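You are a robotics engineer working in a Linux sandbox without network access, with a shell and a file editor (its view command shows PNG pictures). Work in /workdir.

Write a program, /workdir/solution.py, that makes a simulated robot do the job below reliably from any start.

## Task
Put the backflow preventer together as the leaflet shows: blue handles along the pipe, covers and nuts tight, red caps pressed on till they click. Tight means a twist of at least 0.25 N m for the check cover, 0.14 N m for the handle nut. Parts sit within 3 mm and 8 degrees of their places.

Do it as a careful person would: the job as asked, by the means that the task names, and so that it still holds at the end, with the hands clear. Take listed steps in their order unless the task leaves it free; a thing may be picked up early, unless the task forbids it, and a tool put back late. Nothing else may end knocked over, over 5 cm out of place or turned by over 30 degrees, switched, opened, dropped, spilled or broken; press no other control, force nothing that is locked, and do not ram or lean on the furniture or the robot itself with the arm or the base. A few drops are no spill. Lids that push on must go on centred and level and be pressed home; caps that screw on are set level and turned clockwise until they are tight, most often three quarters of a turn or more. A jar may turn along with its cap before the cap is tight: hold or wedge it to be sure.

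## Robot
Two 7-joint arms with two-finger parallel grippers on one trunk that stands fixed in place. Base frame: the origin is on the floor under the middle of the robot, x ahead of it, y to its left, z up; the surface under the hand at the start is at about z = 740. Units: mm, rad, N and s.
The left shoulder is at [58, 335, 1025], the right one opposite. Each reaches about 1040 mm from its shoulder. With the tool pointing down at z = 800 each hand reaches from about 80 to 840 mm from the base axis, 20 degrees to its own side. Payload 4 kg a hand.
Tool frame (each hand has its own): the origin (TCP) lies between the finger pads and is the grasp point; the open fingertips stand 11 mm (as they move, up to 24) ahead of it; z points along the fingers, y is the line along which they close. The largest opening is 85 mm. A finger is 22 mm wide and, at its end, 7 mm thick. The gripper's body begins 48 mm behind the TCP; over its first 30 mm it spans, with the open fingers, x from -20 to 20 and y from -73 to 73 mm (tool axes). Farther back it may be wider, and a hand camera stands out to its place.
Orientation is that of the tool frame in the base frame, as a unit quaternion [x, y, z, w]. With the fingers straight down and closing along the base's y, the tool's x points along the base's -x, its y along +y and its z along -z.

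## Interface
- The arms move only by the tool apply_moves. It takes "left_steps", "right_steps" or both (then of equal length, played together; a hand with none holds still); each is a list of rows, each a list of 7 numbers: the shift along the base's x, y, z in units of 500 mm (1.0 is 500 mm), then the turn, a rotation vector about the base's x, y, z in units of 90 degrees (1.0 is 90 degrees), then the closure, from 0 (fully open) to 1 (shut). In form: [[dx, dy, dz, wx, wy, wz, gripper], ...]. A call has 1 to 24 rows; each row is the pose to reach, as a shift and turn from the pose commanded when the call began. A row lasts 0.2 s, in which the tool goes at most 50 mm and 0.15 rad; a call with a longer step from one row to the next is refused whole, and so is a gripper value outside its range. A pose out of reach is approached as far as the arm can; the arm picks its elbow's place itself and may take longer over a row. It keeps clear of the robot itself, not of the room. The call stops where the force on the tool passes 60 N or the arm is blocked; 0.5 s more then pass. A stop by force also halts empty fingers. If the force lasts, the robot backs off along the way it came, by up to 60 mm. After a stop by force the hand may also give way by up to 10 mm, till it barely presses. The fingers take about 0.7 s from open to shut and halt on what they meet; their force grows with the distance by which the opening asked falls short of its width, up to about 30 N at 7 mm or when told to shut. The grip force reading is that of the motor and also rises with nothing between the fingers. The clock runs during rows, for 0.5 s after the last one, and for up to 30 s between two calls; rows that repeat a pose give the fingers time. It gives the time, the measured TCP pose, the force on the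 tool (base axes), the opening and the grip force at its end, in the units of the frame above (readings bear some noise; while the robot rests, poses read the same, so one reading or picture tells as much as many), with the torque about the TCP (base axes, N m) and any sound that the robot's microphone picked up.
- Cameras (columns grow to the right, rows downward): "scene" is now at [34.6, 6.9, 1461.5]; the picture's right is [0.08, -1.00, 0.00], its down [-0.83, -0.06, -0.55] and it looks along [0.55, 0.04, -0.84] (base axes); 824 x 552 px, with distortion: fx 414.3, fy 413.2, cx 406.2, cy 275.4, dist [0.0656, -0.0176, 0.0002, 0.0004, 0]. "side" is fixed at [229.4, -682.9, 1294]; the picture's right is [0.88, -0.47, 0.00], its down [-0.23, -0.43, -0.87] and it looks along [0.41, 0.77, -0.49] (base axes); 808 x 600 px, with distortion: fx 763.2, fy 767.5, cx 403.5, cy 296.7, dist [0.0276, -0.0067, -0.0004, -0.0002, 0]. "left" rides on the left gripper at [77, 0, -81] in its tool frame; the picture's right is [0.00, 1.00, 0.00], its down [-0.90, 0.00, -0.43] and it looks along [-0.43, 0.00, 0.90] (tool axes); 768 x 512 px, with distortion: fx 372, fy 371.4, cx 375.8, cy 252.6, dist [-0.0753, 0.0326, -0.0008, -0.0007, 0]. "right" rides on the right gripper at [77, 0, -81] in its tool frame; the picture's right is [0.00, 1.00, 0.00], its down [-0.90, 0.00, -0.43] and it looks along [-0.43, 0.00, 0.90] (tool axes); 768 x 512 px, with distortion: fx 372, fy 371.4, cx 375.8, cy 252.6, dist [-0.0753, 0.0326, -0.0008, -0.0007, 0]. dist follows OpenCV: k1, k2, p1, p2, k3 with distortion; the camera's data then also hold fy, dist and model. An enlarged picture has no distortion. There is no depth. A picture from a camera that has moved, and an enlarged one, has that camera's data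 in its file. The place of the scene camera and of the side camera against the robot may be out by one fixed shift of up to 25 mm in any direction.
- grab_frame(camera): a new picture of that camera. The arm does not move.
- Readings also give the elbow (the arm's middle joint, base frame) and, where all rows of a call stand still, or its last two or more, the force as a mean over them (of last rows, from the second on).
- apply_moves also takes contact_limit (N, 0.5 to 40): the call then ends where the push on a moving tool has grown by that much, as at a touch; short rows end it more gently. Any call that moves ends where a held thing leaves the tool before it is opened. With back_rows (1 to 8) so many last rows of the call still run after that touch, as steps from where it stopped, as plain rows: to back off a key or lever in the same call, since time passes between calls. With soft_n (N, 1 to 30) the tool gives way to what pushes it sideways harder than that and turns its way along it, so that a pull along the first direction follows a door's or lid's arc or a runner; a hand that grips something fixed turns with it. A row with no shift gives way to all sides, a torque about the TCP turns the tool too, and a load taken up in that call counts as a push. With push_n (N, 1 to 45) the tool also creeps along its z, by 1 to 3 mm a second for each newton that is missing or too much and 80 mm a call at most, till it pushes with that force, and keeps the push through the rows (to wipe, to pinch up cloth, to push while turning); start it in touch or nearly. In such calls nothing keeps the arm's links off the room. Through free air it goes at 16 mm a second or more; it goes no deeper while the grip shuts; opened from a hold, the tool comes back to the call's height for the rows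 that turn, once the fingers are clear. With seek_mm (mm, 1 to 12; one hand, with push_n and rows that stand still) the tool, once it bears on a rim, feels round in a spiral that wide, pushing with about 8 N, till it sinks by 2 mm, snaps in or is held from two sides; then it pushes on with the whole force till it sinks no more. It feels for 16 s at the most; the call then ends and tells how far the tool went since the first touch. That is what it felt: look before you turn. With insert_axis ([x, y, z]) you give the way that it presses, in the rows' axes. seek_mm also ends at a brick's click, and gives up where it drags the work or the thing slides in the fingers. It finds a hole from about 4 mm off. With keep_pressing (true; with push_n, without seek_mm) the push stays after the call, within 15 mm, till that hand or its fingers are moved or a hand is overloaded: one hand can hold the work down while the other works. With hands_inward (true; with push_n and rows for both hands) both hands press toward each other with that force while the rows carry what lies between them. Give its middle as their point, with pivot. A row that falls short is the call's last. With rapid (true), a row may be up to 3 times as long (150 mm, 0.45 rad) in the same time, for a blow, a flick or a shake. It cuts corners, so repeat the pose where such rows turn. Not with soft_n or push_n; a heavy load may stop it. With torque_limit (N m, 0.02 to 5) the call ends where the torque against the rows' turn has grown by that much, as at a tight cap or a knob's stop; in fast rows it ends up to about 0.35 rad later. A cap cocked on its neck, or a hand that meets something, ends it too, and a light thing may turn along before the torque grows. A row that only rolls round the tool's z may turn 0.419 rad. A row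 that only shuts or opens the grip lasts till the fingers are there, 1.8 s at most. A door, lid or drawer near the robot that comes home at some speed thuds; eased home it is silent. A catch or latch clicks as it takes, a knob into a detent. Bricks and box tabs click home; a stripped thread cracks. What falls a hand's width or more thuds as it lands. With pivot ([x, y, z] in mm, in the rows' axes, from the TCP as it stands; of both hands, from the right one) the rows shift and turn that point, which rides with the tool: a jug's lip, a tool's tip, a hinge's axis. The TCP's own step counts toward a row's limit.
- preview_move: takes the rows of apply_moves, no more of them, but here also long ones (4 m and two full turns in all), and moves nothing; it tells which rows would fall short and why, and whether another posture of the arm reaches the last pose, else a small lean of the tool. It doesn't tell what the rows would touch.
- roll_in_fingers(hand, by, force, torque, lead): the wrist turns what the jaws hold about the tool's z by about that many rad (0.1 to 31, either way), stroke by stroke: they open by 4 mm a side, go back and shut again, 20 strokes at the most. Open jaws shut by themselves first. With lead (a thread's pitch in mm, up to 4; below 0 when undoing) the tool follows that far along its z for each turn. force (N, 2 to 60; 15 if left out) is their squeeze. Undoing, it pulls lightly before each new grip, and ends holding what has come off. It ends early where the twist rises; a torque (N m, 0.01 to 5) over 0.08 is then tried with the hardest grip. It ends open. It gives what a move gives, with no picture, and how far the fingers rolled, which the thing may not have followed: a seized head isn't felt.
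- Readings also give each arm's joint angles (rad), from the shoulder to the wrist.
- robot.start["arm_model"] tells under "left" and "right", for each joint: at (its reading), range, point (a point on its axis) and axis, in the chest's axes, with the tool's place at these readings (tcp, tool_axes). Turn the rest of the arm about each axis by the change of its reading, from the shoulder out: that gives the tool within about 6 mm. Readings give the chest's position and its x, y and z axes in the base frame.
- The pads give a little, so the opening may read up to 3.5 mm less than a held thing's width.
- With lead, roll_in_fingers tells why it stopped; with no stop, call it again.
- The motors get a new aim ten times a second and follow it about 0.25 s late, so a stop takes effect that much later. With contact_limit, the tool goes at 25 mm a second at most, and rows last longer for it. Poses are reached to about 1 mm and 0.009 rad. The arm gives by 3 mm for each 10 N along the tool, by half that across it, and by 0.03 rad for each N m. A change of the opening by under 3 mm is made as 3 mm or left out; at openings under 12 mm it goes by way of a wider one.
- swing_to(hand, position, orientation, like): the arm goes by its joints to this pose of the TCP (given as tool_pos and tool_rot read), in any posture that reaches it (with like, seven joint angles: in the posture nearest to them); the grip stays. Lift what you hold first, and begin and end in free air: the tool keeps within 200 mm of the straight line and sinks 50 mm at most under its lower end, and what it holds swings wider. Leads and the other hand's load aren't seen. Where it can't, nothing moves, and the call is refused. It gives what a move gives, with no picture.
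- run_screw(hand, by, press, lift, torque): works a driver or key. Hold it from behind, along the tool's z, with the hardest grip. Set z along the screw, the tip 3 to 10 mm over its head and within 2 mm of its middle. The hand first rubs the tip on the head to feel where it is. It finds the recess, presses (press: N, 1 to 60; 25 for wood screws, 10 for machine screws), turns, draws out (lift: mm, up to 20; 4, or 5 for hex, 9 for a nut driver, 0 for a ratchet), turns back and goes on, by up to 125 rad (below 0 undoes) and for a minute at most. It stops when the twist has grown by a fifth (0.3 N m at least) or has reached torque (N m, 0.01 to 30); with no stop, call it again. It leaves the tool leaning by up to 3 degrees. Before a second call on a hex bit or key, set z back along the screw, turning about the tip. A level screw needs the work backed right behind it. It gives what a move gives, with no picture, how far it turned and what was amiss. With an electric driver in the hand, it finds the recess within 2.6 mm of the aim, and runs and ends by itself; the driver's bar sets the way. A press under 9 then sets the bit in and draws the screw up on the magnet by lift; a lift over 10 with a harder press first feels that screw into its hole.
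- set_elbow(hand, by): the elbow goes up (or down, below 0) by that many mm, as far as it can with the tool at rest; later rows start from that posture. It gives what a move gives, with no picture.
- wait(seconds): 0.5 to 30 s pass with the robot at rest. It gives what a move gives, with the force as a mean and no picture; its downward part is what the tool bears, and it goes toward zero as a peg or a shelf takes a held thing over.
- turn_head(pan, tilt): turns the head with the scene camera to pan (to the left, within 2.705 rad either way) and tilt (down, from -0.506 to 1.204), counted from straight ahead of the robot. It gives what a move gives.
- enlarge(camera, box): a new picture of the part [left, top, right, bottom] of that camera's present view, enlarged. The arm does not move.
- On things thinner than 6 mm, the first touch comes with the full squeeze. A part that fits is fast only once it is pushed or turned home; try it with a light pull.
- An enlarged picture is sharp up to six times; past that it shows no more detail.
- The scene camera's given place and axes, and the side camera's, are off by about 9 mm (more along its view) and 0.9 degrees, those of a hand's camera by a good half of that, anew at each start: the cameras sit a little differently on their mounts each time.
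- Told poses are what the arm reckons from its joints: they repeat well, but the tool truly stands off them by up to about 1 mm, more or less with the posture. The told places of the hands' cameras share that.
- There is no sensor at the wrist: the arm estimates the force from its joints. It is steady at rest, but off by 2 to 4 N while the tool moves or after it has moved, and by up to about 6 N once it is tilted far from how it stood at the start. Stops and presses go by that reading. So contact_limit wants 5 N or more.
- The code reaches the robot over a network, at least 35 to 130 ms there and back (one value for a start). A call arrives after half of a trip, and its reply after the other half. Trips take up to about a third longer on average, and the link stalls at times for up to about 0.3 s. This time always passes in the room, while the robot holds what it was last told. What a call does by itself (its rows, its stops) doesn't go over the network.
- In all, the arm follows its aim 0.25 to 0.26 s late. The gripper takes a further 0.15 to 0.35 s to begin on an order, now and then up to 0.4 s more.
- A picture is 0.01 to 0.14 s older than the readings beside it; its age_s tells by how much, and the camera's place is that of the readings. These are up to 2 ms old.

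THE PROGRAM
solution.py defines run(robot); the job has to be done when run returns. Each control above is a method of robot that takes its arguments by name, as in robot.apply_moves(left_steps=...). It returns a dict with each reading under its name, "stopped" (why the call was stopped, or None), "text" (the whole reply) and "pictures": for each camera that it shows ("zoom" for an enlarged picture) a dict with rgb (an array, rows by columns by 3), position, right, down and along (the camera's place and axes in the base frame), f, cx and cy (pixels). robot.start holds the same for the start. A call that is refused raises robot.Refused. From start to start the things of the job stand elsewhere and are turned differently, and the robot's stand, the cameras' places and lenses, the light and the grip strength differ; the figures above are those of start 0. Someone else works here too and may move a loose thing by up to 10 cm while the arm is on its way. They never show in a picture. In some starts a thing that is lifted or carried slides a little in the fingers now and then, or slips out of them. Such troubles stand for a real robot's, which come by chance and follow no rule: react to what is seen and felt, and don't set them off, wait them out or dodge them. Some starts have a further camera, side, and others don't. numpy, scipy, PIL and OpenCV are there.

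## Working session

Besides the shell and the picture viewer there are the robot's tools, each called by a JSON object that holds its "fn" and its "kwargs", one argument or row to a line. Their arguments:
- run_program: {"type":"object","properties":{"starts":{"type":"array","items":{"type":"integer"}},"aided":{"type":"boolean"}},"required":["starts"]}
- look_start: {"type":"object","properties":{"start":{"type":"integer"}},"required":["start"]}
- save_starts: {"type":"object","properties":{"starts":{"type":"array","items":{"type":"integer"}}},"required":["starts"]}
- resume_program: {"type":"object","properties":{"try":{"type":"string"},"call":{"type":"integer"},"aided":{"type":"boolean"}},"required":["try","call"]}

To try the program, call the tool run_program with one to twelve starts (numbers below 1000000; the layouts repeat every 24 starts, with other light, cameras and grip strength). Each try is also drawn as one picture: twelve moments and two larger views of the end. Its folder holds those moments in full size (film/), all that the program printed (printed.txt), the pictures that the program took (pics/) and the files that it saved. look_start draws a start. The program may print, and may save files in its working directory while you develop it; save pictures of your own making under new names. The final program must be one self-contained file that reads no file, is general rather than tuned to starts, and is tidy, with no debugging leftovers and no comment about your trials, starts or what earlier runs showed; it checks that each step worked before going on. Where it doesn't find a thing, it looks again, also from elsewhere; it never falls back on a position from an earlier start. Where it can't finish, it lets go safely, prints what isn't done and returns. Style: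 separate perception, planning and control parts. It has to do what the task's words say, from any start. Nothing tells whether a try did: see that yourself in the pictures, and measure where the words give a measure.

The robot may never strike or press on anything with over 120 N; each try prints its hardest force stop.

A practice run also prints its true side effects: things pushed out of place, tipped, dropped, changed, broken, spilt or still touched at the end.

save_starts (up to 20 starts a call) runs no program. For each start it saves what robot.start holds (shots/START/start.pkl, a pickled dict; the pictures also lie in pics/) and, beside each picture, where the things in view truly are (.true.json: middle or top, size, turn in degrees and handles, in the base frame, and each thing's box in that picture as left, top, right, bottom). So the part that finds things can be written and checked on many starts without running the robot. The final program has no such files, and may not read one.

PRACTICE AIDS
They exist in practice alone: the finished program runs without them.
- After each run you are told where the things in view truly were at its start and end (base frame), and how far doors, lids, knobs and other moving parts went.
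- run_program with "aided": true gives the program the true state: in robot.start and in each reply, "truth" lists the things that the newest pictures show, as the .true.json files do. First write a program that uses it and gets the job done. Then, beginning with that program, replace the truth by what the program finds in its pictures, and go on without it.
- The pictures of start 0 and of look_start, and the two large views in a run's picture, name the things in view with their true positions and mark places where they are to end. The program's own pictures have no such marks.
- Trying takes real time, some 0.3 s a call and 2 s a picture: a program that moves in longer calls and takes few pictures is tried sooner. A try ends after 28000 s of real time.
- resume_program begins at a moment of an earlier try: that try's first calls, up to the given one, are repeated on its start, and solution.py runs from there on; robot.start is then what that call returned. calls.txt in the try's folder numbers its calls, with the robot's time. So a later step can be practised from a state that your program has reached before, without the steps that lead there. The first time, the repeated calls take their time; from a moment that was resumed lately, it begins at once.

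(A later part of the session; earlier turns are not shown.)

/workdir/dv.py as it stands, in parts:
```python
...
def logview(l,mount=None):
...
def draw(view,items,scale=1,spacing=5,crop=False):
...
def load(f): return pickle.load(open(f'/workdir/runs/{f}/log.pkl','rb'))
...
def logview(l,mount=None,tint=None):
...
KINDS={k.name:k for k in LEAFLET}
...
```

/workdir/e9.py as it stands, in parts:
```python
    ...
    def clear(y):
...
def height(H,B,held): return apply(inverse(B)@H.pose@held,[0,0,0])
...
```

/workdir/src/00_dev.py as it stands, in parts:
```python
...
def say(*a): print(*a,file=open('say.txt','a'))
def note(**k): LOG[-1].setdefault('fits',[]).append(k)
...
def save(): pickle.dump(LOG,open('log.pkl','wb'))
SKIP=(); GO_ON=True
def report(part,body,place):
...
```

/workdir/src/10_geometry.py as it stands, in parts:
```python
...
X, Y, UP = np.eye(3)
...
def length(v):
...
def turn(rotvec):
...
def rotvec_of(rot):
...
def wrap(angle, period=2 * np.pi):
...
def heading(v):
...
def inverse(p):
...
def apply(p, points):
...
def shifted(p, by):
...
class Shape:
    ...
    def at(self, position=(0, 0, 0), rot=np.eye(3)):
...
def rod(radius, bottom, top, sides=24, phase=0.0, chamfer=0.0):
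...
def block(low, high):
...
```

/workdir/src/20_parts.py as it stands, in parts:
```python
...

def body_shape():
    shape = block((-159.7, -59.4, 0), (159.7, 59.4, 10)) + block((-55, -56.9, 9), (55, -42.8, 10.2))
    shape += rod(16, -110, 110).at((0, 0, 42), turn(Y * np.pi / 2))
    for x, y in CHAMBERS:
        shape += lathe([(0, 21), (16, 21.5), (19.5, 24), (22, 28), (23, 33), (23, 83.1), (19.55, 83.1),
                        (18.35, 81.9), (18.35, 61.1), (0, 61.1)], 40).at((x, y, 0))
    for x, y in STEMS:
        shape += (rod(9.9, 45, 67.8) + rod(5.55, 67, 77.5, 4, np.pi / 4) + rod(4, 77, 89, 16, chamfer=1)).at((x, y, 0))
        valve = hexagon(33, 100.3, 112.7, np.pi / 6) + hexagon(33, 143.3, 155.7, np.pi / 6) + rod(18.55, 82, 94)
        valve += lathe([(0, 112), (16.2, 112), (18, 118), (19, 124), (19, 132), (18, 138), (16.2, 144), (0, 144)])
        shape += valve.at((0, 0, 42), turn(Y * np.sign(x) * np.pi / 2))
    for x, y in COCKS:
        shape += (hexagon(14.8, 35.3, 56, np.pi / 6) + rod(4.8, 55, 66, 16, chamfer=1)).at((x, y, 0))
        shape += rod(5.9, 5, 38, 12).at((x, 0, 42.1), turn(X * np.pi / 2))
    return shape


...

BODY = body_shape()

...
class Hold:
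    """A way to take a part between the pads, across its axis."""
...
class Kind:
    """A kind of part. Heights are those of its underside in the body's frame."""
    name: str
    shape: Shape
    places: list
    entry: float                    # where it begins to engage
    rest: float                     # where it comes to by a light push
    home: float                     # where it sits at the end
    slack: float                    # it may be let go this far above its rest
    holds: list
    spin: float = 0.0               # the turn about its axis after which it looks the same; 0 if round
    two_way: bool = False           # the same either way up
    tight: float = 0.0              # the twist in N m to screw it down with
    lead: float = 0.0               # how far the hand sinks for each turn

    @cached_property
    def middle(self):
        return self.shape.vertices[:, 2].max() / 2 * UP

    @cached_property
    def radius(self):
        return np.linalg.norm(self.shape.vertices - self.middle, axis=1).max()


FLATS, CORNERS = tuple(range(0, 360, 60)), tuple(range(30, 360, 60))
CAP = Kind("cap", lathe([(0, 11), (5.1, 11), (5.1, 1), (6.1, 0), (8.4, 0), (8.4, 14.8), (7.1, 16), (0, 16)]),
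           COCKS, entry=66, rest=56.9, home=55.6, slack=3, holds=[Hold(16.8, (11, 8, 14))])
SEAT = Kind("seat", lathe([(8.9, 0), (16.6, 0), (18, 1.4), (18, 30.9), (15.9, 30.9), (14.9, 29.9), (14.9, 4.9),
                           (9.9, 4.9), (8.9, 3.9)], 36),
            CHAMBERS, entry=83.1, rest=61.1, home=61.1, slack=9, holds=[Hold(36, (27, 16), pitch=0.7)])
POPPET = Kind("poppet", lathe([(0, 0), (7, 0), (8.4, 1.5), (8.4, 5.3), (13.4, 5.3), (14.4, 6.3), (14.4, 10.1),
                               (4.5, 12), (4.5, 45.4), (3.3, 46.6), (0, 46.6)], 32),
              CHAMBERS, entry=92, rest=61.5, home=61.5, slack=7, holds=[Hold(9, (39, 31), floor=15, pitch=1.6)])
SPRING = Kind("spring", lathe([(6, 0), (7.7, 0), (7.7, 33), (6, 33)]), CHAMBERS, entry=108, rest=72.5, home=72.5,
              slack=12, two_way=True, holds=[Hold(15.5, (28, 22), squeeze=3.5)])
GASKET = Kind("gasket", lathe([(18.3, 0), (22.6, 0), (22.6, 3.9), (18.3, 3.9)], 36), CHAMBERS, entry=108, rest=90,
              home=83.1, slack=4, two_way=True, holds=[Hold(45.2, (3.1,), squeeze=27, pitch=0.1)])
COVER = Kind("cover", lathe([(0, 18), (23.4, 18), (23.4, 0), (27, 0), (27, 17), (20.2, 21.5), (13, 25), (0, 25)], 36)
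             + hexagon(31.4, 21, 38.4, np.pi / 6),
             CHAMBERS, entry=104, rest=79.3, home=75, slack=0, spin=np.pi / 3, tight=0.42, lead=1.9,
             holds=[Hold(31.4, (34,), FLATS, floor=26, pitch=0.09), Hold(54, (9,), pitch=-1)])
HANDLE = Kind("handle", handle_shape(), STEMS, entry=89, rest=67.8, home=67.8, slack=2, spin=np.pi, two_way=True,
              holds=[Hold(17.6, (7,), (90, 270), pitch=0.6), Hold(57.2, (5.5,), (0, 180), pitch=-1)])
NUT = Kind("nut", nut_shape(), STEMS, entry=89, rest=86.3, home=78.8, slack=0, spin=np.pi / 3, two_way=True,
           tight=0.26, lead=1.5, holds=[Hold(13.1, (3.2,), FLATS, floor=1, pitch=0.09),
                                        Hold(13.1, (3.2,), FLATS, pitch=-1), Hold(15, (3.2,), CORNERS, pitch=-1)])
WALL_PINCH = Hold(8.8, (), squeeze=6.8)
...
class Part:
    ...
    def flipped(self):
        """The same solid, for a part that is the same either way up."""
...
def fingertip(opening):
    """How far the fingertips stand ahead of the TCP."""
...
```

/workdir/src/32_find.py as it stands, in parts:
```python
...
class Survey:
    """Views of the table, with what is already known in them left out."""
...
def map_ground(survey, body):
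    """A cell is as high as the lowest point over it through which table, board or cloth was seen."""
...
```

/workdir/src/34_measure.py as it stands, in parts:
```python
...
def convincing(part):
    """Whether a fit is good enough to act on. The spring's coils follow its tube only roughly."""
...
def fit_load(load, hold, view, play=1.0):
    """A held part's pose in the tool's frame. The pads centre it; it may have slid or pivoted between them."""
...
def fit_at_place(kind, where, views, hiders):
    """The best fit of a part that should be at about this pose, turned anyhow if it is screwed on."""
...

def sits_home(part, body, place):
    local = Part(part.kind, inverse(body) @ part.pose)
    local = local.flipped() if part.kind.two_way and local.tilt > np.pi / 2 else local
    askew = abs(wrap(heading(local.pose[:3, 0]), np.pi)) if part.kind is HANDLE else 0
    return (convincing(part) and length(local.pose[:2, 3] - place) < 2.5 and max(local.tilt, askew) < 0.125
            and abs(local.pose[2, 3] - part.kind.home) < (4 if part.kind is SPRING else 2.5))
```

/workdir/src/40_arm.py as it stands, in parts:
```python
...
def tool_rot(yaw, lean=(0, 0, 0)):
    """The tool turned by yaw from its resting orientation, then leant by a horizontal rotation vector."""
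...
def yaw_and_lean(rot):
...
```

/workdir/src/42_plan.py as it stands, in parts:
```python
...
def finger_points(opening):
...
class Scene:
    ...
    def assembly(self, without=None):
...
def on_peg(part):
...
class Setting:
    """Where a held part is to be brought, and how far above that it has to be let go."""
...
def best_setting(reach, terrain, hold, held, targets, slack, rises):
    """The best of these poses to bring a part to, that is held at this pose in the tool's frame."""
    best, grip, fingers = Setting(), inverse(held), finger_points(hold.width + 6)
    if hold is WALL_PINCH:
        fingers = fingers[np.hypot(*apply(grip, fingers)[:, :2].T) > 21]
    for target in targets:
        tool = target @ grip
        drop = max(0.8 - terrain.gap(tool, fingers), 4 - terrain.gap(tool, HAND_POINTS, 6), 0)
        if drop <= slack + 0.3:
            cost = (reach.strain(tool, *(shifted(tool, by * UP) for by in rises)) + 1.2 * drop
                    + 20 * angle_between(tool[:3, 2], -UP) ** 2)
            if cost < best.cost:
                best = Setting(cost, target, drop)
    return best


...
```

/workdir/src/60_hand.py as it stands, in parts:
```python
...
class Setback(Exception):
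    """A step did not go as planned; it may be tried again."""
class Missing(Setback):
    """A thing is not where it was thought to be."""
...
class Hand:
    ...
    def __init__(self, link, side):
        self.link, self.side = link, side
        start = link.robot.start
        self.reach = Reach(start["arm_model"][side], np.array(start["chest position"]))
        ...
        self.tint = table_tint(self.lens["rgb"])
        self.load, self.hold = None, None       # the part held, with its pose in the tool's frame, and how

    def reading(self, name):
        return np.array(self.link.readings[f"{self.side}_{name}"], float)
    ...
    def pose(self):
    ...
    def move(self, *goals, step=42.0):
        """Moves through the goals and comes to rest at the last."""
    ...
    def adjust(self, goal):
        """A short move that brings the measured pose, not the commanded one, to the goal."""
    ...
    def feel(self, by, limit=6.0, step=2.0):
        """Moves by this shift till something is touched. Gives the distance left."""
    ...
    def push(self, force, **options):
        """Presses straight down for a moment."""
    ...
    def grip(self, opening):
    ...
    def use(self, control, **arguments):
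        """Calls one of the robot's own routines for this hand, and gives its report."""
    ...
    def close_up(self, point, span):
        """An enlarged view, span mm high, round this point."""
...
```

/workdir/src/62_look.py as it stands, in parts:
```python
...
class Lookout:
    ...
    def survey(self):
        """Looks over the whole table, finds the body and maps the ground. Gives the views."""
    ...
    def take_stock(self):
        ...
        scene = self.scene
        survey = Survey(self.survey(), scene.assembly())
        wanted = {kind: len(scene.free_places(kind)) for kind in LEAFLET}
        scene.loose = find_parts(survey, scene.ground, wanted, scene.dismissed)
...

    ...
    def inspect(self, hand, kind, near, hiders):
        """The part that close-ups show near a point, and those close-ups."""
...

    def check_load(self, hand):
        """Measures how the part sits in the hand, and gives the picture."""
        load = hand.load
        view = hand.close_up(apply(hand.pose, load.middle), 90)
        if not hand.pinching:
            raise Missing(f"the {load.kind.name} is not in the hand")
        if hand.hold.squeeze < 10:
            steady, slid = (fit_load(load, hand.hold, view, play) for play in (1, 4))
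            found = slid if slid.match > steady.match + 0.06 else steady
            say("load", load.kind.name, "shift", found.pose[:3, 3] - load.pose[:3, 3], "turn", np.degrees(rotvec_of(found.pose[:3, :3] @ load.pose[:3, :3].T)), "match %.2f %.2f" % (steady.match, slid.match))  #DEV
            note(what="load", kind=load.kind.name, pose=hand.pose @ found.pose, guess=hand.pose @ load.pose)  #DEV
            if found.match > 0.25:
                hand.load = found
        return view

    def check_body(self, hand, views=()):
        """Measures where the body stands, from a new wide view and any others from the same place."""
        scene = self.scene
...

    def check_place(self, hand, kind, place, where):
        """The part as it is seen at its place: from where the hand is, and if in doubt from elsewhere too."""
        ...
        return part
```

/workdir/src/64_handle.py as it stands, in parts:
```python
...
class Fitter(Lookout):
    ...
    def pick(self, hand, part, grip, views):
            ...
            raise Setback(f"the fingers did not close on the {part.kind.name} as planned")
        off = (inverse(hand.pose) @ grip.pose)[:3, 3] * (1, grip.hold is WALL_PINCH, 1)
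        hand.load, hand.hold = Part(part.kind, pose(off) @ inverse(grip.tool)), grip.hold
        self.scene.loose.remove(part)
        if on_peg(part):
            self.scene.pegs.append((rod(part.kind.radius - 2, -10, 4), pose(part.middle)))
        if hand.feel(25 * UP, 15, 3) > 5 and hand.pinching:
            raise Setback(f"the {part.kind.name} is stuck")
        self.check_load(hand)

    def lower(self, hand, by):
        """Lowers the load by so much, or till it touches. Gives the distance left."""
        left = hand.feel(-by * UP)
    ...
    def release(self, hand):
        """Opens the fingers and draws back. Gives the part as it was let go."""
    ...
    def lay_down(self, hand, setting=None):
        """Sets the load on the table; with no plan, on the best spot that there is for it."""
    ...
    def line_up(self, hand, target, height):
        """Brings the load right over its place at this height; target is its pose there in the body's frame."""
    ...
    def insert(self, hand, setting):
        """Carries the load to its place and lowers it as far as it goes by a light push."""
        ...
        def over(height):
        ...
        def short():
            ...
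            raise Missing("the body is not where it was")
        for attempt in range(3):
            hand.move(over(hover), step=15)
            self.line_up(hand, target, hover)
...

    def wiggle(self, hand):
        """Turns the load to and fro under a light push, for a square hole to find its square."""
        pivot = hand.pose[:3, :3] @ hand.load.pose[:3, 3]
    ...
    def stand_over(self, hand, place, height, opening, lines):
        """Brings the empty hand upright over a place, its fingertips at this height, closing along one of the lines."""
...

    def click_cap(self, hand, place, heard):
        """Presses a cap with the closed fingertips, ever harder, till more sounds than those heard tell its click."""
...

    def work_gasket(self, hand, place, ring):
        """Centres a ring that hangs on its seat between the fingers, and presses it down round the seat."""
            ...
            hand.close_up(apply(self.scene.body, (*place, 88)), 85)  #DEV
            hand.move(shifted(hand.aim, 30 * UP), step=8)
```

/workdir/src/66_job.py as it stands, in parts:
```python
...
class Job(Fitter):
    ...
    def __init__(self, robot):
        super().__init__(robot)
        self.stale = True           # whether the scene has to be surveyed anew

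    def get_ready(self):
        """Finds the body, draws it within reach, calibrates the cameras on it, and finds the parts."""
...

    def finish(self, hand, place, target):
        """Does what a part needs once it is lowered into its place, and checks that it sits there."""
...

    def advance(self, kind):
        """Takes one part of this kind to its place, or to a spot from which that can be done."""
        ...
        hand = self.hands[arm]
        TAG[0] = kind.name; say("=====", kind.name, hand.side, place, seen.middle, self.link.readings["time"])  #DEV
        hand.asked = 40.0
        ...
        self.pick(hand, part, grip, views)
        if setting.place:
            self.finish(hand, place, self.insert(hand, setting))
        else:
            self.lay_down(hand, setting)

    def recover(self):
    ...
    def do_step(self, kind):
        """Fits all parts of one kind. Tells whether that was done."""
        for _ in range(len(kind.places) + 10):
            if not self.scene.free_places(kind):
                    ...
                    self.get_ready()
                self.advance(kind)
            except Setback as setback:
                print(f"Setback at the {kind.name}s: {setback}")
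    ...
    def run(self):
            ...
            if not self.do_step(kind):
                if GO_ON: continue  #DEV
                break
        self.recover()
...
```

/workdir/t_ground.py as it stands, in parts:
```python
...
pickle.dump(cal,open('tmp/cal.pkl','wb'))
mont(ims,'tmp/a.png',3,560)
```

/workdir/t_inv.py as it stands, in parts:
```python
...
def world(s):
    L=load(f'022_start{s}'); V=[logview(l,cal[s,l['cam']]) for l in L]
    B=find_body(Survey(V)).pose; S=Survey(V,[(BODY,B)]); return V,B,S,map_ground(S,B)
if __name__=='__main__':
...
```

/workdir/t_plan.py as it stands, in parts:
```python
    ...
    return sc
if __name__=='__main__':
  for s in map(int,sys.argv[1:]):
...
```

```bash
cd /workdir && cat > show.py <<'E'
"""show RUN n1 n2 ... : logged pictures (by call number) with their fits"""
from dv import *
def picture(l,size=(480,320),raw=False):
    v=logview(l); items=[]
    for f in l.get('fits',[]):
        if 'kind' in f and not raw: items.append((BODY if f['kind']=='body' else KINDS[f['kind']].shape,f['pose']))
    im=cv2.resize(draw(v,items[-2:],1,7),size,interpolation=cv2.INTER_AREA)
    cv2.putText(im,'%d %s'%(l['n'],l['tag']),(4,16),0,.5,(255,255,255),2); cv2.putText(im,'%d %s'%(l['n'],l['tag']),(4,16),0,.5,(0,0,0),1); return im
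if __name__=='__main__':
    L=load(sys.argv[1]); ims=[]
    for a in sys.argv[2:]:
        raw=a.endswith('r'); a=a.rstrip('r')
        lo,hi=(a.split('-')*2)[:2] if '-' in a else (a,a)
        ims+=[picture(l,raw=raw) for l in L if int(lo)<=l['n']<=int(hi)]
    ims+=[ims[0]*0]*(-len(ims)%3)
    cv2.imwrite('tmp/a.png',np.vstack([np.hstack(ims[k:k+3]) for k in range(0,len(ims),3)]))
E
python3 - <<'E'
import pickle
L=pickle.load(open('/workdir/runs/023_start26/log.pkl','rb'))
print([(l['n'],l['box'] is not None) for l in L if l['tag']=='cover'])
E
```

```text
[(466, True), (468, True), (470, True), (475, True), (477, False), (479, True), (480, False), (488, True), (491, True), (493, True), (496, True), (501, True), (503, False), (505, True), (506, False), (508, True), (509, False), (513, True), (514, False), (520, True), (521, False), (529, True)]
```

```bash
cd /workdir && python3 - <<'E'
s=open('src/20_parts.py').read()
s=s.replace('''    slack: float                    # it may be let go this far above its rest
''','''    snag: float                     # stopped this far above its rest, it has not gone in
    slack: float                    # it may be let go this far above its rest
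''')
s=s.replace("tight: float = 0.0              # the twist in N m to screw it down with\n    lead: float = 0.0               # how far the hand sinks for each turn","tight: float = 0.0              # the twist in N m that it must be screwed down with\n    lead: float = 0.0               # its thread's pitch")
s=s.replace("home=55.6, slack=3","home=55.6, snag=4, slack=3").replace("home=61.1, slack=9","home=61.1, snag=5, slack=9").replace("home=61.5, slack=7","home=61.5, snag=3, slack=7")
s=s.replace("              slack=12, two_way","              snag=6, slack=12, two_way").replace("home=83.1, slack=4","home=83.1, snag=5, slack=4")
s=s.replace("home=75, slack=0, spin=np.pi / 3, tight=0.42, lead=1.9","home=75, snag=3.3, slack=0, spin=np.pi / 3, tight=0.25, lead=1.5")
s=s.replace("home=67.8, slack=2, spin=np.pi, two_way=True,\n              holds","home=67.8, snag=5, slack=2, spin=np.pi,\n              two_way=True, holds")
s=s.replace("home=78.8, slack=0, spin=np.pi / 3, two_way=True,\n           tight=0.26, lead=1.5, holds=[Hold(13.1, (3.2,), FLATS, floor=1, pitch=0.09),\n                                        Hold(13.1, (3.2,), FLATS, pitch=-1), Hold(15, (3.2,), CORNERS, pitch=-1)])",
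 "home=78.8, snag=2.2, slack=0, spin=np.pi / 3, two_way=True,\n           tight=0.14, lead=1.25, holds=[Hold(13.1, (3.2,), FLATS, floor=1, pitch=0.09),\n                                         Hold(13.1, (3.2,), FLATS, pitch=-1), Hold(15, (3.2,), CORNERS, pitch=-1)])")
s=s.replace('''def body_shape():
    shape = block((-159.7, -59.4, 0), (159.7, 59.4, 10)) + block((-55, -56.9, 9), (55, -42.8, 10.2))
    shape += rod(16, -110, 110).at((0, 0, 42), turn(Y * np.pi / 2))
''','''def pipework_shape():
    shape = rod(16, -110, 110).at((0, 0, 42), turn(Y * np.pi / 2))
''')
s=s.replace("BODY = body_shape()","PIPEWORK = pipework_shape()\nBODY = PIPEWORK + block((-159.7, -59.4, 0), (159.7, 59.4, 10)) + block((-55, -56.9, 9), (55, -42.8, 10.2))")
open('src/20_parts.py','w').write(s)

s=open('src/42_plan.py').read()
s=s.replace('''    best, grip, fingers = Setting(), inverse(held), finger_points(hold.width + 6)
''','''    best, grip = Setting(), inverse(held)
    fingers = np.vstack([finger_points(hold.width), finger_points(hold.width + 8)])
''')
open('src/42_plan.py','w').write(s)

s=open('src/34_measure.py').read()
a=s.index("def sits_home")
s=s[:a]+'''def offsets(part, body, place):
    """How far a part is off its place: sideways, upward, and in angle."""
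    local = Part(part.kind, inverse(body) @ part.pose)
    local = local.flipped() if part.kind.two_way and local.tilt > np.pi / 2 else local
    askew = abs(wrap(heading(local.pose[:3, 0]), np.pi)) if part.kind is HANDLE else 0
    return length(local.middle[:2] - place), local.pose[2, 3] - part.kind.home, max(local.tilt, askew)


def sits_home(part, body, place):
    aside, above, angle = offsets(part, body, place)
    return convincing(part) and aside < 2.5 and abs(above) < (4 if part.kind is SPRING else 2.8) and angle < 0.125


def is_started(part, body, place):
    """Whether a part sits so that pressing or turning will bring it home."""
    aside, above, angle = offsets(part, body, place)
    if part.kind is GASKET:
        return aside < 9 and above < 16 and angle < 0.6
    return (part.kind is CAP or part.kind.tight) and aside < 3 and above < 11 and angle < 0.17
'''
open('src/34_measure.py','w').write(s)

s=open('src/60_hand.py').read()
s=s.replace('''        self.load, self.hold = None, None       # the part held, with its pose in the tool's frame, and how
''','''        self.load, self.hold = None, None       # the part held, with its pose in the tool's frame, and how
        self.taken = None                       # that part as it was taken, or as it last slid to
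''')
open('src/60_hand.py','w').write(s)

s=open('src/62_look.py').read()
s=s.replace('''        survey = Survey(self.survey(), scene.assembly())
''','''        survey = Survey(self.survey(), [(PIPEWORK, scene.body), *scene.assembly()[1:]])
''')
a=s.index("    def check_load"); b=s.index("    def check_body")
s=s[:a]+'''    def check_load(self, hand):
        """Measures how the part sits in the hand, and gives the picture."""
        if not hand.pinching:
            raise Missing(f"the {hand.load.kind.name} is not in the hand")
        view = hand.close_up(apply(hand.pose, hand.load.middle), 90)
        if hand.hold.squeeze < 10:
            steady, slid = (fit_load(hand.taken, hand.hold, view, play) for play in (1, 4))
            say("load", hand.load.kind.name, *["shift %s turn %s match %.2f" % (f.pose[:3, 3] - hand.taken.pose[:3, 3], np.degrees(rotvec_of(f.pose[:3, :3] @ hand.taken.pose[:3, :3].T)).round(1), f.match) for f in (steady, slid)[:1 + (slid.match > steady.match + 0.03)]])  #DEV
            if slid.match > steady.match + 0.06 or length(steady.middle - hand.taken.middle) > 2.5:
                hand.taken = slid if slid.match > 0.3 else hand.taken
                steady = fit_load(hand.taken, hand.hold, view)
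            note(what="load", kind=hand.load.kind.name, pose=hand.pose @ steady.pose)  #DEV
            if steady.match > 0.25:
                hand.load = steady
        return view

'''+s[b:]
a=s.index("    def check_place")
s=s[:a]+'''    def check_place(self, hand, kind, place):
        """The part as it is seen at its place: from where the hand is, and if in doubt from elsewhere too."""
        scene = self.scene
        hiders, where = scene.assembly(without=(kind, place)), scene.body @ pose((*place, kind.home))
        middle = apply(where, kind.middle)
        if length(hand.pose[:3, 3] - middle) < 110:
            part = fit_at_place(kind, where, [hand.close_up(middle, 2 * kind.radius + 40)], hiders)
            report(part, scene.body, place)  #DEV
            if sits_home(part, scene.body, place) and part.match > 0.45 and kind is not GASKET:
                return part
        found, views = self.inspect(hand, kind, middle + 3 * UP, hiders)
        part = fit_at_place(kind, where, views, hiders)
        report(part, scene.body, place), report(found, scene.body, place)  #DEV
        return found if found.match > part.match + 0.05 else part
'''
open('src/62_look.py','w').write(s)

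s=open('src/64_handle.py').read()
a=s.index("        off = (inverse(hand.pose) @ grip.pose)"); b=s.index("    def lower(")
s=s[:a]+'''        off = (inverse(hand.pose) @ grip.pose)[:3, 3] * (1, grip.hold is WALL_PINCH, 1)
        if hand.feel(25 * UP, 15, 3) > 5 and hand.pinching:
            raise Setback(f"the {part.kind.name} is stuck")
        hand.load = hand.taken = Part(part.kind, pose(off) @ inverse(grip.tool))
        hand.hold = grip.hold
        self.scene.loose.remove(part)
        if on_peg(part):
            self.scene.pegs.append((rod(part.kind.radius - 2, -10, 4), pose(part.middle)))
        self.check_load(hand)

'''+s[b:]
a=s.index("        for attempt in range(3):\n            hand.move(over(hover)"); b=s.index("    def wiggle")
s=s[:a]+'''        for attempt in range(4):
            hand.move(over(hover), step=15)
            self.line_up(hand, target, hover)
            self.lower(hand, short() + (1.5 if setting.drop == 0 else 0))
            say("lowered short %.2f" % short(), (inverse(scene.body) @ hand.pose @ hand.load.pose)[:2, 3] - setting.place)  #DEV
            if short() > kind.snag and hand.load.tilt > 2.7 and kind not in (SPRING, GASKET):
                if attempt < 2:
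                    self.wiggle(hand)
                else:
                    hand.push(9, seek_mm=2.5)
                say("eased short %.2f" % short())  #DEV
            if short() < kind.snag:
                return
        raise Setback(f"the {kind.name} does not go in")

'''+s[b:]
s=s.replace('"""Turns the load to and fro under a light push, for a square hole to find its square."""','"""Turns the load to and fro under a light push, so that it slips past an edge or finds its square."""')
a=s.index("    def click_cap"); b=s.index("    def work_gasket")
s=s[:a]+'''    def click_cap(self, hand, place):
        """Presses a cap with the closed fingertips, ever harder till it clicks. Tells whether it is on."""
        self.stand_over(hand, place, CAP.rest + 28, 0, np.radians(np.arange(0, 360, 15)))
        touched = hand.feel(-19 * UP, 5) > 0
        for force in (20, 32, 45) if touched else ():
            hand.push(force)
            say("cap top %.2f" % (hand.pose[2, 3] - fingertip(0) - self.scene.body[2, 3]), self.link.sounds)  #DEV
            if any("snap" in sound or "click" in sound for sound in self.link.sounds):
                break
        self.withdraw(hand)
        return touched

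    def withdraw(self, hand):
        hand.asked = 60.0
        hand.move(shifted(hand.aim, 35 * UP), step=10)

    def straddle(self, hand, part, place, height):
        """Puts the open fingers on either side of a threaded part whose underside is at this height."""
        hold, body = part.kind.holds[0], self.scene.body
        tips = hold.floor + 1 + max(height - (4 if part.kind is NUT else 0), part.kind.home)
        upright = tool_rot(yaw_and_lean(hand.aim[:3, :3])[0])
        hand.adjust(pose(apply(body, (*place, tips + fingertip(hold.width))), upright))

    def regrip(self, hand, part, place):
        """Brings the open fingers round a threaded part, in line with its flats."""
        kind, local = part.kind, inverse(self.scene.body) @ part.pose
        self.stand_over(hand, place, local[2, 3] + 2 * kind.middle[2] + 8, kind.holds[0].width + 12,
                        heading(local[:3, 0]) + np.radians(FLATS))
        self.straddle(hand, part, place, local[2, 3])

    def screw_down(self, hand, part, place):
        """Turns the part between the fingers clockwise, following it down. Tells whether it got tight."""
        kind, text = part.kind, ""
        height, hand.load = (inverse(self.scene.body) @ part.pose)[2, 3], None
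        while height > kind.home - 6 and "torque asked" not in text and "on nothing" not in text:
            if text:
                self.straddle(hand, part, place, height)
            torque = kind.tight * (1.8 if height > kind.home - 2.5 else 1.4)
            text = hand.use("roll_in_fingers", by=7.5, force=25, torque=torque, lead=kind.lead)
            hand.asked = max(hand.opening, kind.holds[0].width + 8)
            rolled = sum(map(float, re.findall(r"fingers rolled: ([\\d.]+)", text)))
            height -= max(rolled, 2) * kind.lead / (2 * np.pi)
            say("rolled %.1f height %.1f tips %.2f" % (rolled, height, hand.pose[2, 3] - fingertip(kind.holds[0].width) - self.scene.body[2, 3]))  #DEV
        self.withdraw(hand)
        return "torque asked" in text

    def unscrew(self, hand, part, place):
        """Backs off a part that has jammed on its thread."""
        kind = part.kind
        depth = max(kind.rest - (inverse(self.scene.body) @ part.pose)[2, 3], 0)
        self.regrip(hand, part, place)
        hand.use("roll_in_fingers", by=-min(3 + 2 * np.pi * depth / kind.lead, 30), force=40, lead=-kind.lead)
        hand.grip(kind.holds[0].width + 10)
        self.withdraw(hand)

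'''+s[b:]
s=s.replace("            hand.move(shifted(hand.aim, 30 * UP), step=8)\n","            self.withdraw(hand)\n")
s=s.replace('''        hand.asked = 60.0
        hand.move(shifted(hand.aim, 35 * UP), step=10)
''','''        """Lifts the empty hand, and opens it for a look at the work."""
        hand.move(shifted(hand.aim, 35 * UP), step=10)
        hand.grip(60)
''')
open('src/64_handle.py','w').write(s)

s=open('src/66_job.py').read()
s=s.replace('''        self.stale = True           # whether the scene has to be surveyed anew
''','''        self.stale = True           # whether the scene has to be surveyed anew
        self.doubt = None           # the hand, kind and place of a part that may or may not have got there
''')
a=s.index("    def finish"); b=s.index("    def advance")
s=s[:a]+'''    def secure(self, hand, kind, place, fast=False):
        """Looks at a place, and presses or turns the part there till it is home. Tells whether one is seen."""
        scene, fast = self.scene, fast or not (kind is CAP or kind.tight)
        scene.fitted[kind, place] = pose((*place, kind.home))
        try:
            for attempt in range(6):
                part = self.check_place(hand, kind, place)
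                home = fast and sits_home(part, scene.body, place)
                if home or attempt == 5 or not convincing(part) or not is_started(part, scene.body, place):
                    break
                if kind is GASKET:
                    self.work_gasket(hand, place, part)
                elif kind is CAP:
                    fast = self.click_cap(hand, place)
                elif fast:
                    fast = self.unscrew(hand, part, place)
                else:
                    self.regrip(hand, part, place)
                    fast = self.screw_down(hand, part, place)
        finally:
            del scene.fitted[kind, place]
        if home:
            scene.fitted[kind, place] = inverse(scene.body) @ part.pose if kind.tight else pose((*place, kind.home))
        elif convincing(part):
            print(f"A {kind.name} does not sit right and has to be taken again.")
            scene.loose.insert(0, part)
        self.doubt = None
        return convincing(part)

'''+s[b:]
s=s.replace('''        if setting.place:
            self.finish(hand, place, self.insert(hand, setting))
        else:
            self.lay_down(hand, setting)
''','''        if not setting.place:
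            return self.lay_down(hand, setting)
        self.doubt = hand, kind, place
        self.link.sounds.clear()
        self.insert(hand, setting)
        if kind.tight:
            hand.push(6)
            tight = self.screw_down(hand, Part(kind, scene.body @ pose((*place, kind.rest))), place)
        else:
            self.release(hand)
            hand.grip(60)
        if not self.secure(hand, kind, place, kind.tight and tight):
            self.doubt = hand, kind, place
            raise Missing(f"the {kind.name} is not seen at its place")
''')
s=s.replace('''                self.advance(kind)
''','''                if self.doubt:
                    self.secure(*self.doubt)
                else:
                    self.advance(kind)
''')
s=s.replace("range(len(kind.places) + 10)","range(len(kind.places) + 14)")
s=s.replace("                if GO_ON: continue  #DEV\n","                if GO_ON: self.doubt = None; continue  #DEV\n")
s=s.replace('''say("=====", kind.name, hand.side, place, seen.middle, self.link.readings["time"])''','''say("=====", kind.name, hand.side, place, seen.middle.round(), self.link.readings["time"], "real %.0f" % (time.time() - T0))''')
open('src/66_job.py','w').write(s)
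s=open('src/00_dev.py').read()
s=s.replace("SKIP=(); GO_ON=True","SKIP=(); GO_ON=True; T0=time.time()")
open('src/00_dev.py','w').write(s)
s=open('t_inv.py').read()
s=s.replace("return V,B,S,map_ground(S,B)","return V,B,Survey(V,[(PIPEWORK,B)]),map_ground(S,B)")
open('t_inv.py','w').write(s)
E
cat > brief.sh <<'E'
#!/bin/bash
# one line a part
grep "=====\|lowered\|eased\|rolled [0-9]\|at place\|SETBACK\|pressed\|cap top\|^plan\|Traceback\|Error" runs/$1/say.txt | grep -v "^  \." | sed 's/=====/\n=/; s/lowered short/ls/; s/at place [a-z]*/@/; s/match//; s/ yaw [-0-9]*//; s/^plan (0, [^)]*) w [0-9.]* cost [0-9.]* lean 0 -> ([^)]*) cost [0-9.]* drop 0.0 lean 0//; s/rolled/r/; s/height/h/; s/  */ /g' | tr '\n' ' ' | sed 's/ = /\n/g' | cut -c1-${2:-400}; echo
E
chmod +x brief.sh
(python3 t_inv.py 24 25 26 27 28 29 > tmp/o1.txt 2>&1 & python3 t_inv.py 30 31 32 33 34 35 > tmp/o2.txt 2>&1; wait); cat tmp/o1.txt tmp/o2.txt | sed 's/([0-9]*,[-0-9]* t0)//g'; awk '/===== poppet left/{f=1} /===== poppet right/{f=0} f' runs/023_start26/say.txt | cut -c1-190
```

```text
24 cap 0.73 0.72 0.70 >0.31 | seat 0.68 0.65 >0.32 | popp 0.84 0.71 | spri 0.67 0.66 >0.49 | gask MISS | cove 0.71 0.71 | hand 0.97 0.85 | nut 0.45(623,26 t90) 0.42(604,36 t90) MISS >0.42 24 s
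25 cap 0.74 0.72 0.72 >0.30 | seat 0.69 0.56 >0.28 | popp 0.85 0.80 | spri 0.61(568,-3 t67) 0.55 MISS >0.47 | gask MISS | cove 0.80 0.64 | hand 0.89 0.83 | nut 0.49(485,27 t74) 0.35(523,11 t67) MISS >0.31 17 s
26 cap 0.78 0.77 0.71 | seat 0.75 0.71 | popp 0.89 0.82 | spri 0.71 0.61 >0.51 | gask MISS | cove 0.78 0.73 | hand 0.89 0.86 | nut 0.42(711,218 t74) 0.39(623,267 t73) MISS >0.36 17 s
27 cap 0.77 0.68 0.67 | seat 0.61[d4] 0.47 >0.30 | popp 0.81[d4] 0.66 | spri 0.64(581,108 t71) 0.59(656,115 t80) MISS >0.54 | gask 0.28(749,168 t44) MISS | cove 0.72 0.69 | hand 0.80[t6:0] 0.74[d4] | nut 0.48 0.35(617,110 t49) MISS 17 s
28 cap 0.85(777,-47 t89) 0.76 0.73 | seat 0.65 0.47 | popp 0.93 0.71 >0.28 | spri 0.60[d3] 0.58(675,159 t86) MISS >0.56 | gask MISS | cove 0.73 0.72 | hand 0.84 0.76[d4][t73:90] | nut 0.55[d3] 0.49(588,154 t71) MISS >0.40 17 s
29 cap 0.76 0.74 0.70 >0.29 | seat 0.67 0.62 | popp 0.88 0.80 | spri 0.66(646,66 t79) 0.65 MISS >0.63 | gask MISS | cove 0.70 0.68 | hand 0.84 0.82 | nut 0.55(637,-22 t92) 0.45(514,424 t25) MISS >0.45 17 s
30 cap 0.76 0.75 0.74 >0.32 | seat 0.73 0.66 >0.25 | popp 0.83 0.79 | spri 0.72 0.58(591,-30 t77) MISS >0.55 | gask MISS | cove 0.79 0.72 | hand 0.85 0.83 | nut 0.44(664,18 t79) 0.40(621,-10 t12) MISS >0.38 22 s
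31 cap 0.73(728,-227 t177) 0.73 0.71 | seat 0.63 0.51 >0.25 | popp 0.84 0.70 | spri 0.59 0.57(672,-2 t74) MISS >0.51 | gask MISS | cove 0.74 0.66 | hand 0.94 0.90 | nut 0.39(636,4 t62) 0.35(555,-427 t61) MISS >0.32 16 s
32 cap 0.76 0.75 0.70[d4] | seat 0.74 0.73 | popp 0.91 0.81 | spri 0.68 0.61 >0.53 | gask 0.56 MISS | cove 0.79 0.79 | hand 0.90 0.84 | nut 0.58[d3][t16:0] 0.44(566,216 t84) MISS >0.42 17 s
33 cap 0.79 0.78 0.77 >0.36 | seat 0.74 0.71 >0.26 | popp 0.87 0.83 | spri 0.70 0.68 >0.57 | gask MISS | cove 0.80 0.74 | hand 0.93 0.80 | nut 0.52(732,56 t91) 0.45(632,69 t62) MISS >0.43 18 s
34 cap 0.76 0.74 0.73 >0.27 | seat 0.66 0.55 | popp 0.84 0.82 | spri 0.63 0.48 | gask MISS | cove 0.81 0.64 | hand 0.90 0.89 | nut 0.60 0.46(592,261 t88) MISS >0.37 16 s
35 cap 0.77 0.75 0.72 | seat 0.67 0.67 >0.26 | popp 0.79 0.78 | spri 0.61[d4] 0.57(600,-104 t82) MISS >0.54 | gask MISS | cove 0.76 0.72 | hand 0.85 0.81 | nut 0.48(677,-62 t40) 0.46(615,-98 t67) MISS >0.40 16 s
===== poppet left (-42, 0) [438.24 561.29 773.17] 528.3
  .300 532.1  left_st=15 [428.6, 553.5, 870.3] F[-0.9, -0.2, -0.4] T0.09 o40.0/0.0 q[-0.1, 0.8, -0.2]
  .302 537.5  left_st=23 [429.5, 560.9, 871.5] F[-1.8, -1.3, -2.6] T-0.05 o40.0/0.1 q[0.4, 0.6, -2.0]
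inspect poppet [431.08 570.26 755.02] moved [ -7.16   8.97 -18.16] foot 740.0 tilt 87.7 match 0.28 out 0.61
  .304 543.1  left_st=23 [435.5, 556.4, 871.1] F[-0.6, -0.6, 0.5] T-0.02 o40.0/0.0 q[-0.1, 0.7, -0.1]
  .305 547.1  left_st=17 [439.8, 552.3, 871.3] F[-0.1, -0.4, -0.1] T-0.04 o40.0/0.0 q[-0.5, 0.9, 1.3]
inspect poppet [435.26 569.95 751.39] moved [ -2.97   8.66 -21.79] foot 740.8 tilt 104.7 match 0.61 out 0.83
plan (-80, 39, 2) w 9 cost 11.6 lean 25 -> (-42, 0) cost 43.3 drop 3.5 lean 80
  .307 551.8  left_st=17 [402.8, 571.3, 785.0] F[0.2, -0.6, -1.2] T0.17 o18.9/0.0 q[-0.5, 0.0, 0.8]
last look match 0.60 all 0.62 [ 0.08 -0.07  0.24]
  .309 553.1  left_st=3 [402.9, 571.5, 785.2] F[-0.2, -0.7, 0.3] T0.16 o18.9/0.0 q[-0.5, -0.0, 0.8]
  .310 555.3  contact=6.0 left_st=8 [410.6, 571.5, 767.9] F[0.2, -1.4, -0.4] T0.25 o18.9/0.1 q[-0.5, -0.1, 0.8]
  .311 556.9  left_st=2 [410.6, 571.5, 767.9] F[0.2, -1.4, -0.3] T0.25 o8.7/29.0 q[-0.5, -0.1, 0.8]
  .312 559.5  contact=15 left_st=10 [410.7, 571.1, 793.1] F[-0.3, -1.5, 0.0] T0.16 o8.7/29.1 q[-0.5, 0.0, 0.8]
load poppet shift [0.19 1.01 0.07] turn [-0.08  0.13  1.07] match 0.52 0.52
  .314 565.8  left_st=23 [552.7, 130.9, 901.9] F[1.0, -5.7, 2.4] T1.02 o8.7/29.0 q[1.5, 0.4, 1.8]
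  .315 566.7  left_st=2 [552.5, 130.6, 901.7] F[2.2, -5.3, 2.8] T1.13 o8.7/28.9 q[1.5, 0.4, 1.8]
body [-0.07  0.11 -0.29] [-0.04 -0.12 -0.02] z 739.70 match 0.69
  .317 568.3  left_st=4 [553.5, 130.8, 880.7] F[2.6, -5.3, 3.0] T1.06 o8.7/29.1 q[1.4, 0.4, 1.7]
load poppet shift [-0.19 -0.06  0.51] turn [ 0.02  0.01 -0.08] match 0.56 0.55
body [ 0.25 -0.04  0.24] [-0.05 -0.13 -0.05] z 739.93 match 0.73
correct [-0.41 -0.68  0.45] [ 0.17 -0.02 -0.04]
  .320 570.0  left_st=3 [553.6, 129.6, 881.9] F[3.2, -5.8, 2.6] T1.08 o8.7/28.5 q[1.4, 0.4, 1.7]
  .321 572.5  contact=6.0 left_st=18 [553.0, 129.8, 868.2] F[2.1, -5.4, 1.2] T0.94 o8.7/28.2 q[1.4, 0.4, 1.7] stopped in row 10 (left hand): TOUCH
lowered short 20.03 [-0.09  0.42]
  .322 573.7  left_st=3 [553.5, 130.2, 880.8] F[3.2, -6.6, 1.9] T1.29 o8.7/28.8 q[1.4, 0.4, 1.7]
load poppet shift [-0.02  0.   -0.01] turn [-0.02 -0.02  0.01] match 0.56 0.56
body [-0.42  0.06  0.09] [ 0.   -0.07 -0.14] z 740.02 match 0.74
correct [-0.9  -0.04  0.43] [-0.36  0.01 -0.16]
  .325 575.2  left_st=3 [552.4, 130.2, 880.7] F[2.8, -6.8, 2.2] T1.35 o8.7/28.5 q[1.4, 0.4, 1.7]
  .326 579.4  contact=6.0 left_st=18 [552.0, 130.4, 848.5] F[2.1, -5.8, 2.3] T0.98 o8.7/28.9 q[1.4, 0.4, 1.6]
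lowered short 0.29 [0.5  0.13]
  .327 580.8  left_st=2 [552.0, 130.4, 848.6] F[2.1, -5.8, 2.3] T0.98 o17.7/0.0 q[1.4, 0.4, 1.6]
  .328 583.8  left_st=6 [527.8, 113.9, 853.7] F[3.6, -5.0, 1.9] T0.92 o17.7/0.1 q[1.2, 0.5, 1.1]
  .329 585.4  left_st=2 [527.8, 114.0, 853.7] F[3.5, -5.0, 1.9] T0.92 o60.5/0.0 q[1.2, 0.5, 1.1]
  at place poppet [-0.09 -0.04  0.18] tilt 0.5 yaw 59 match 0.87 HOME
```

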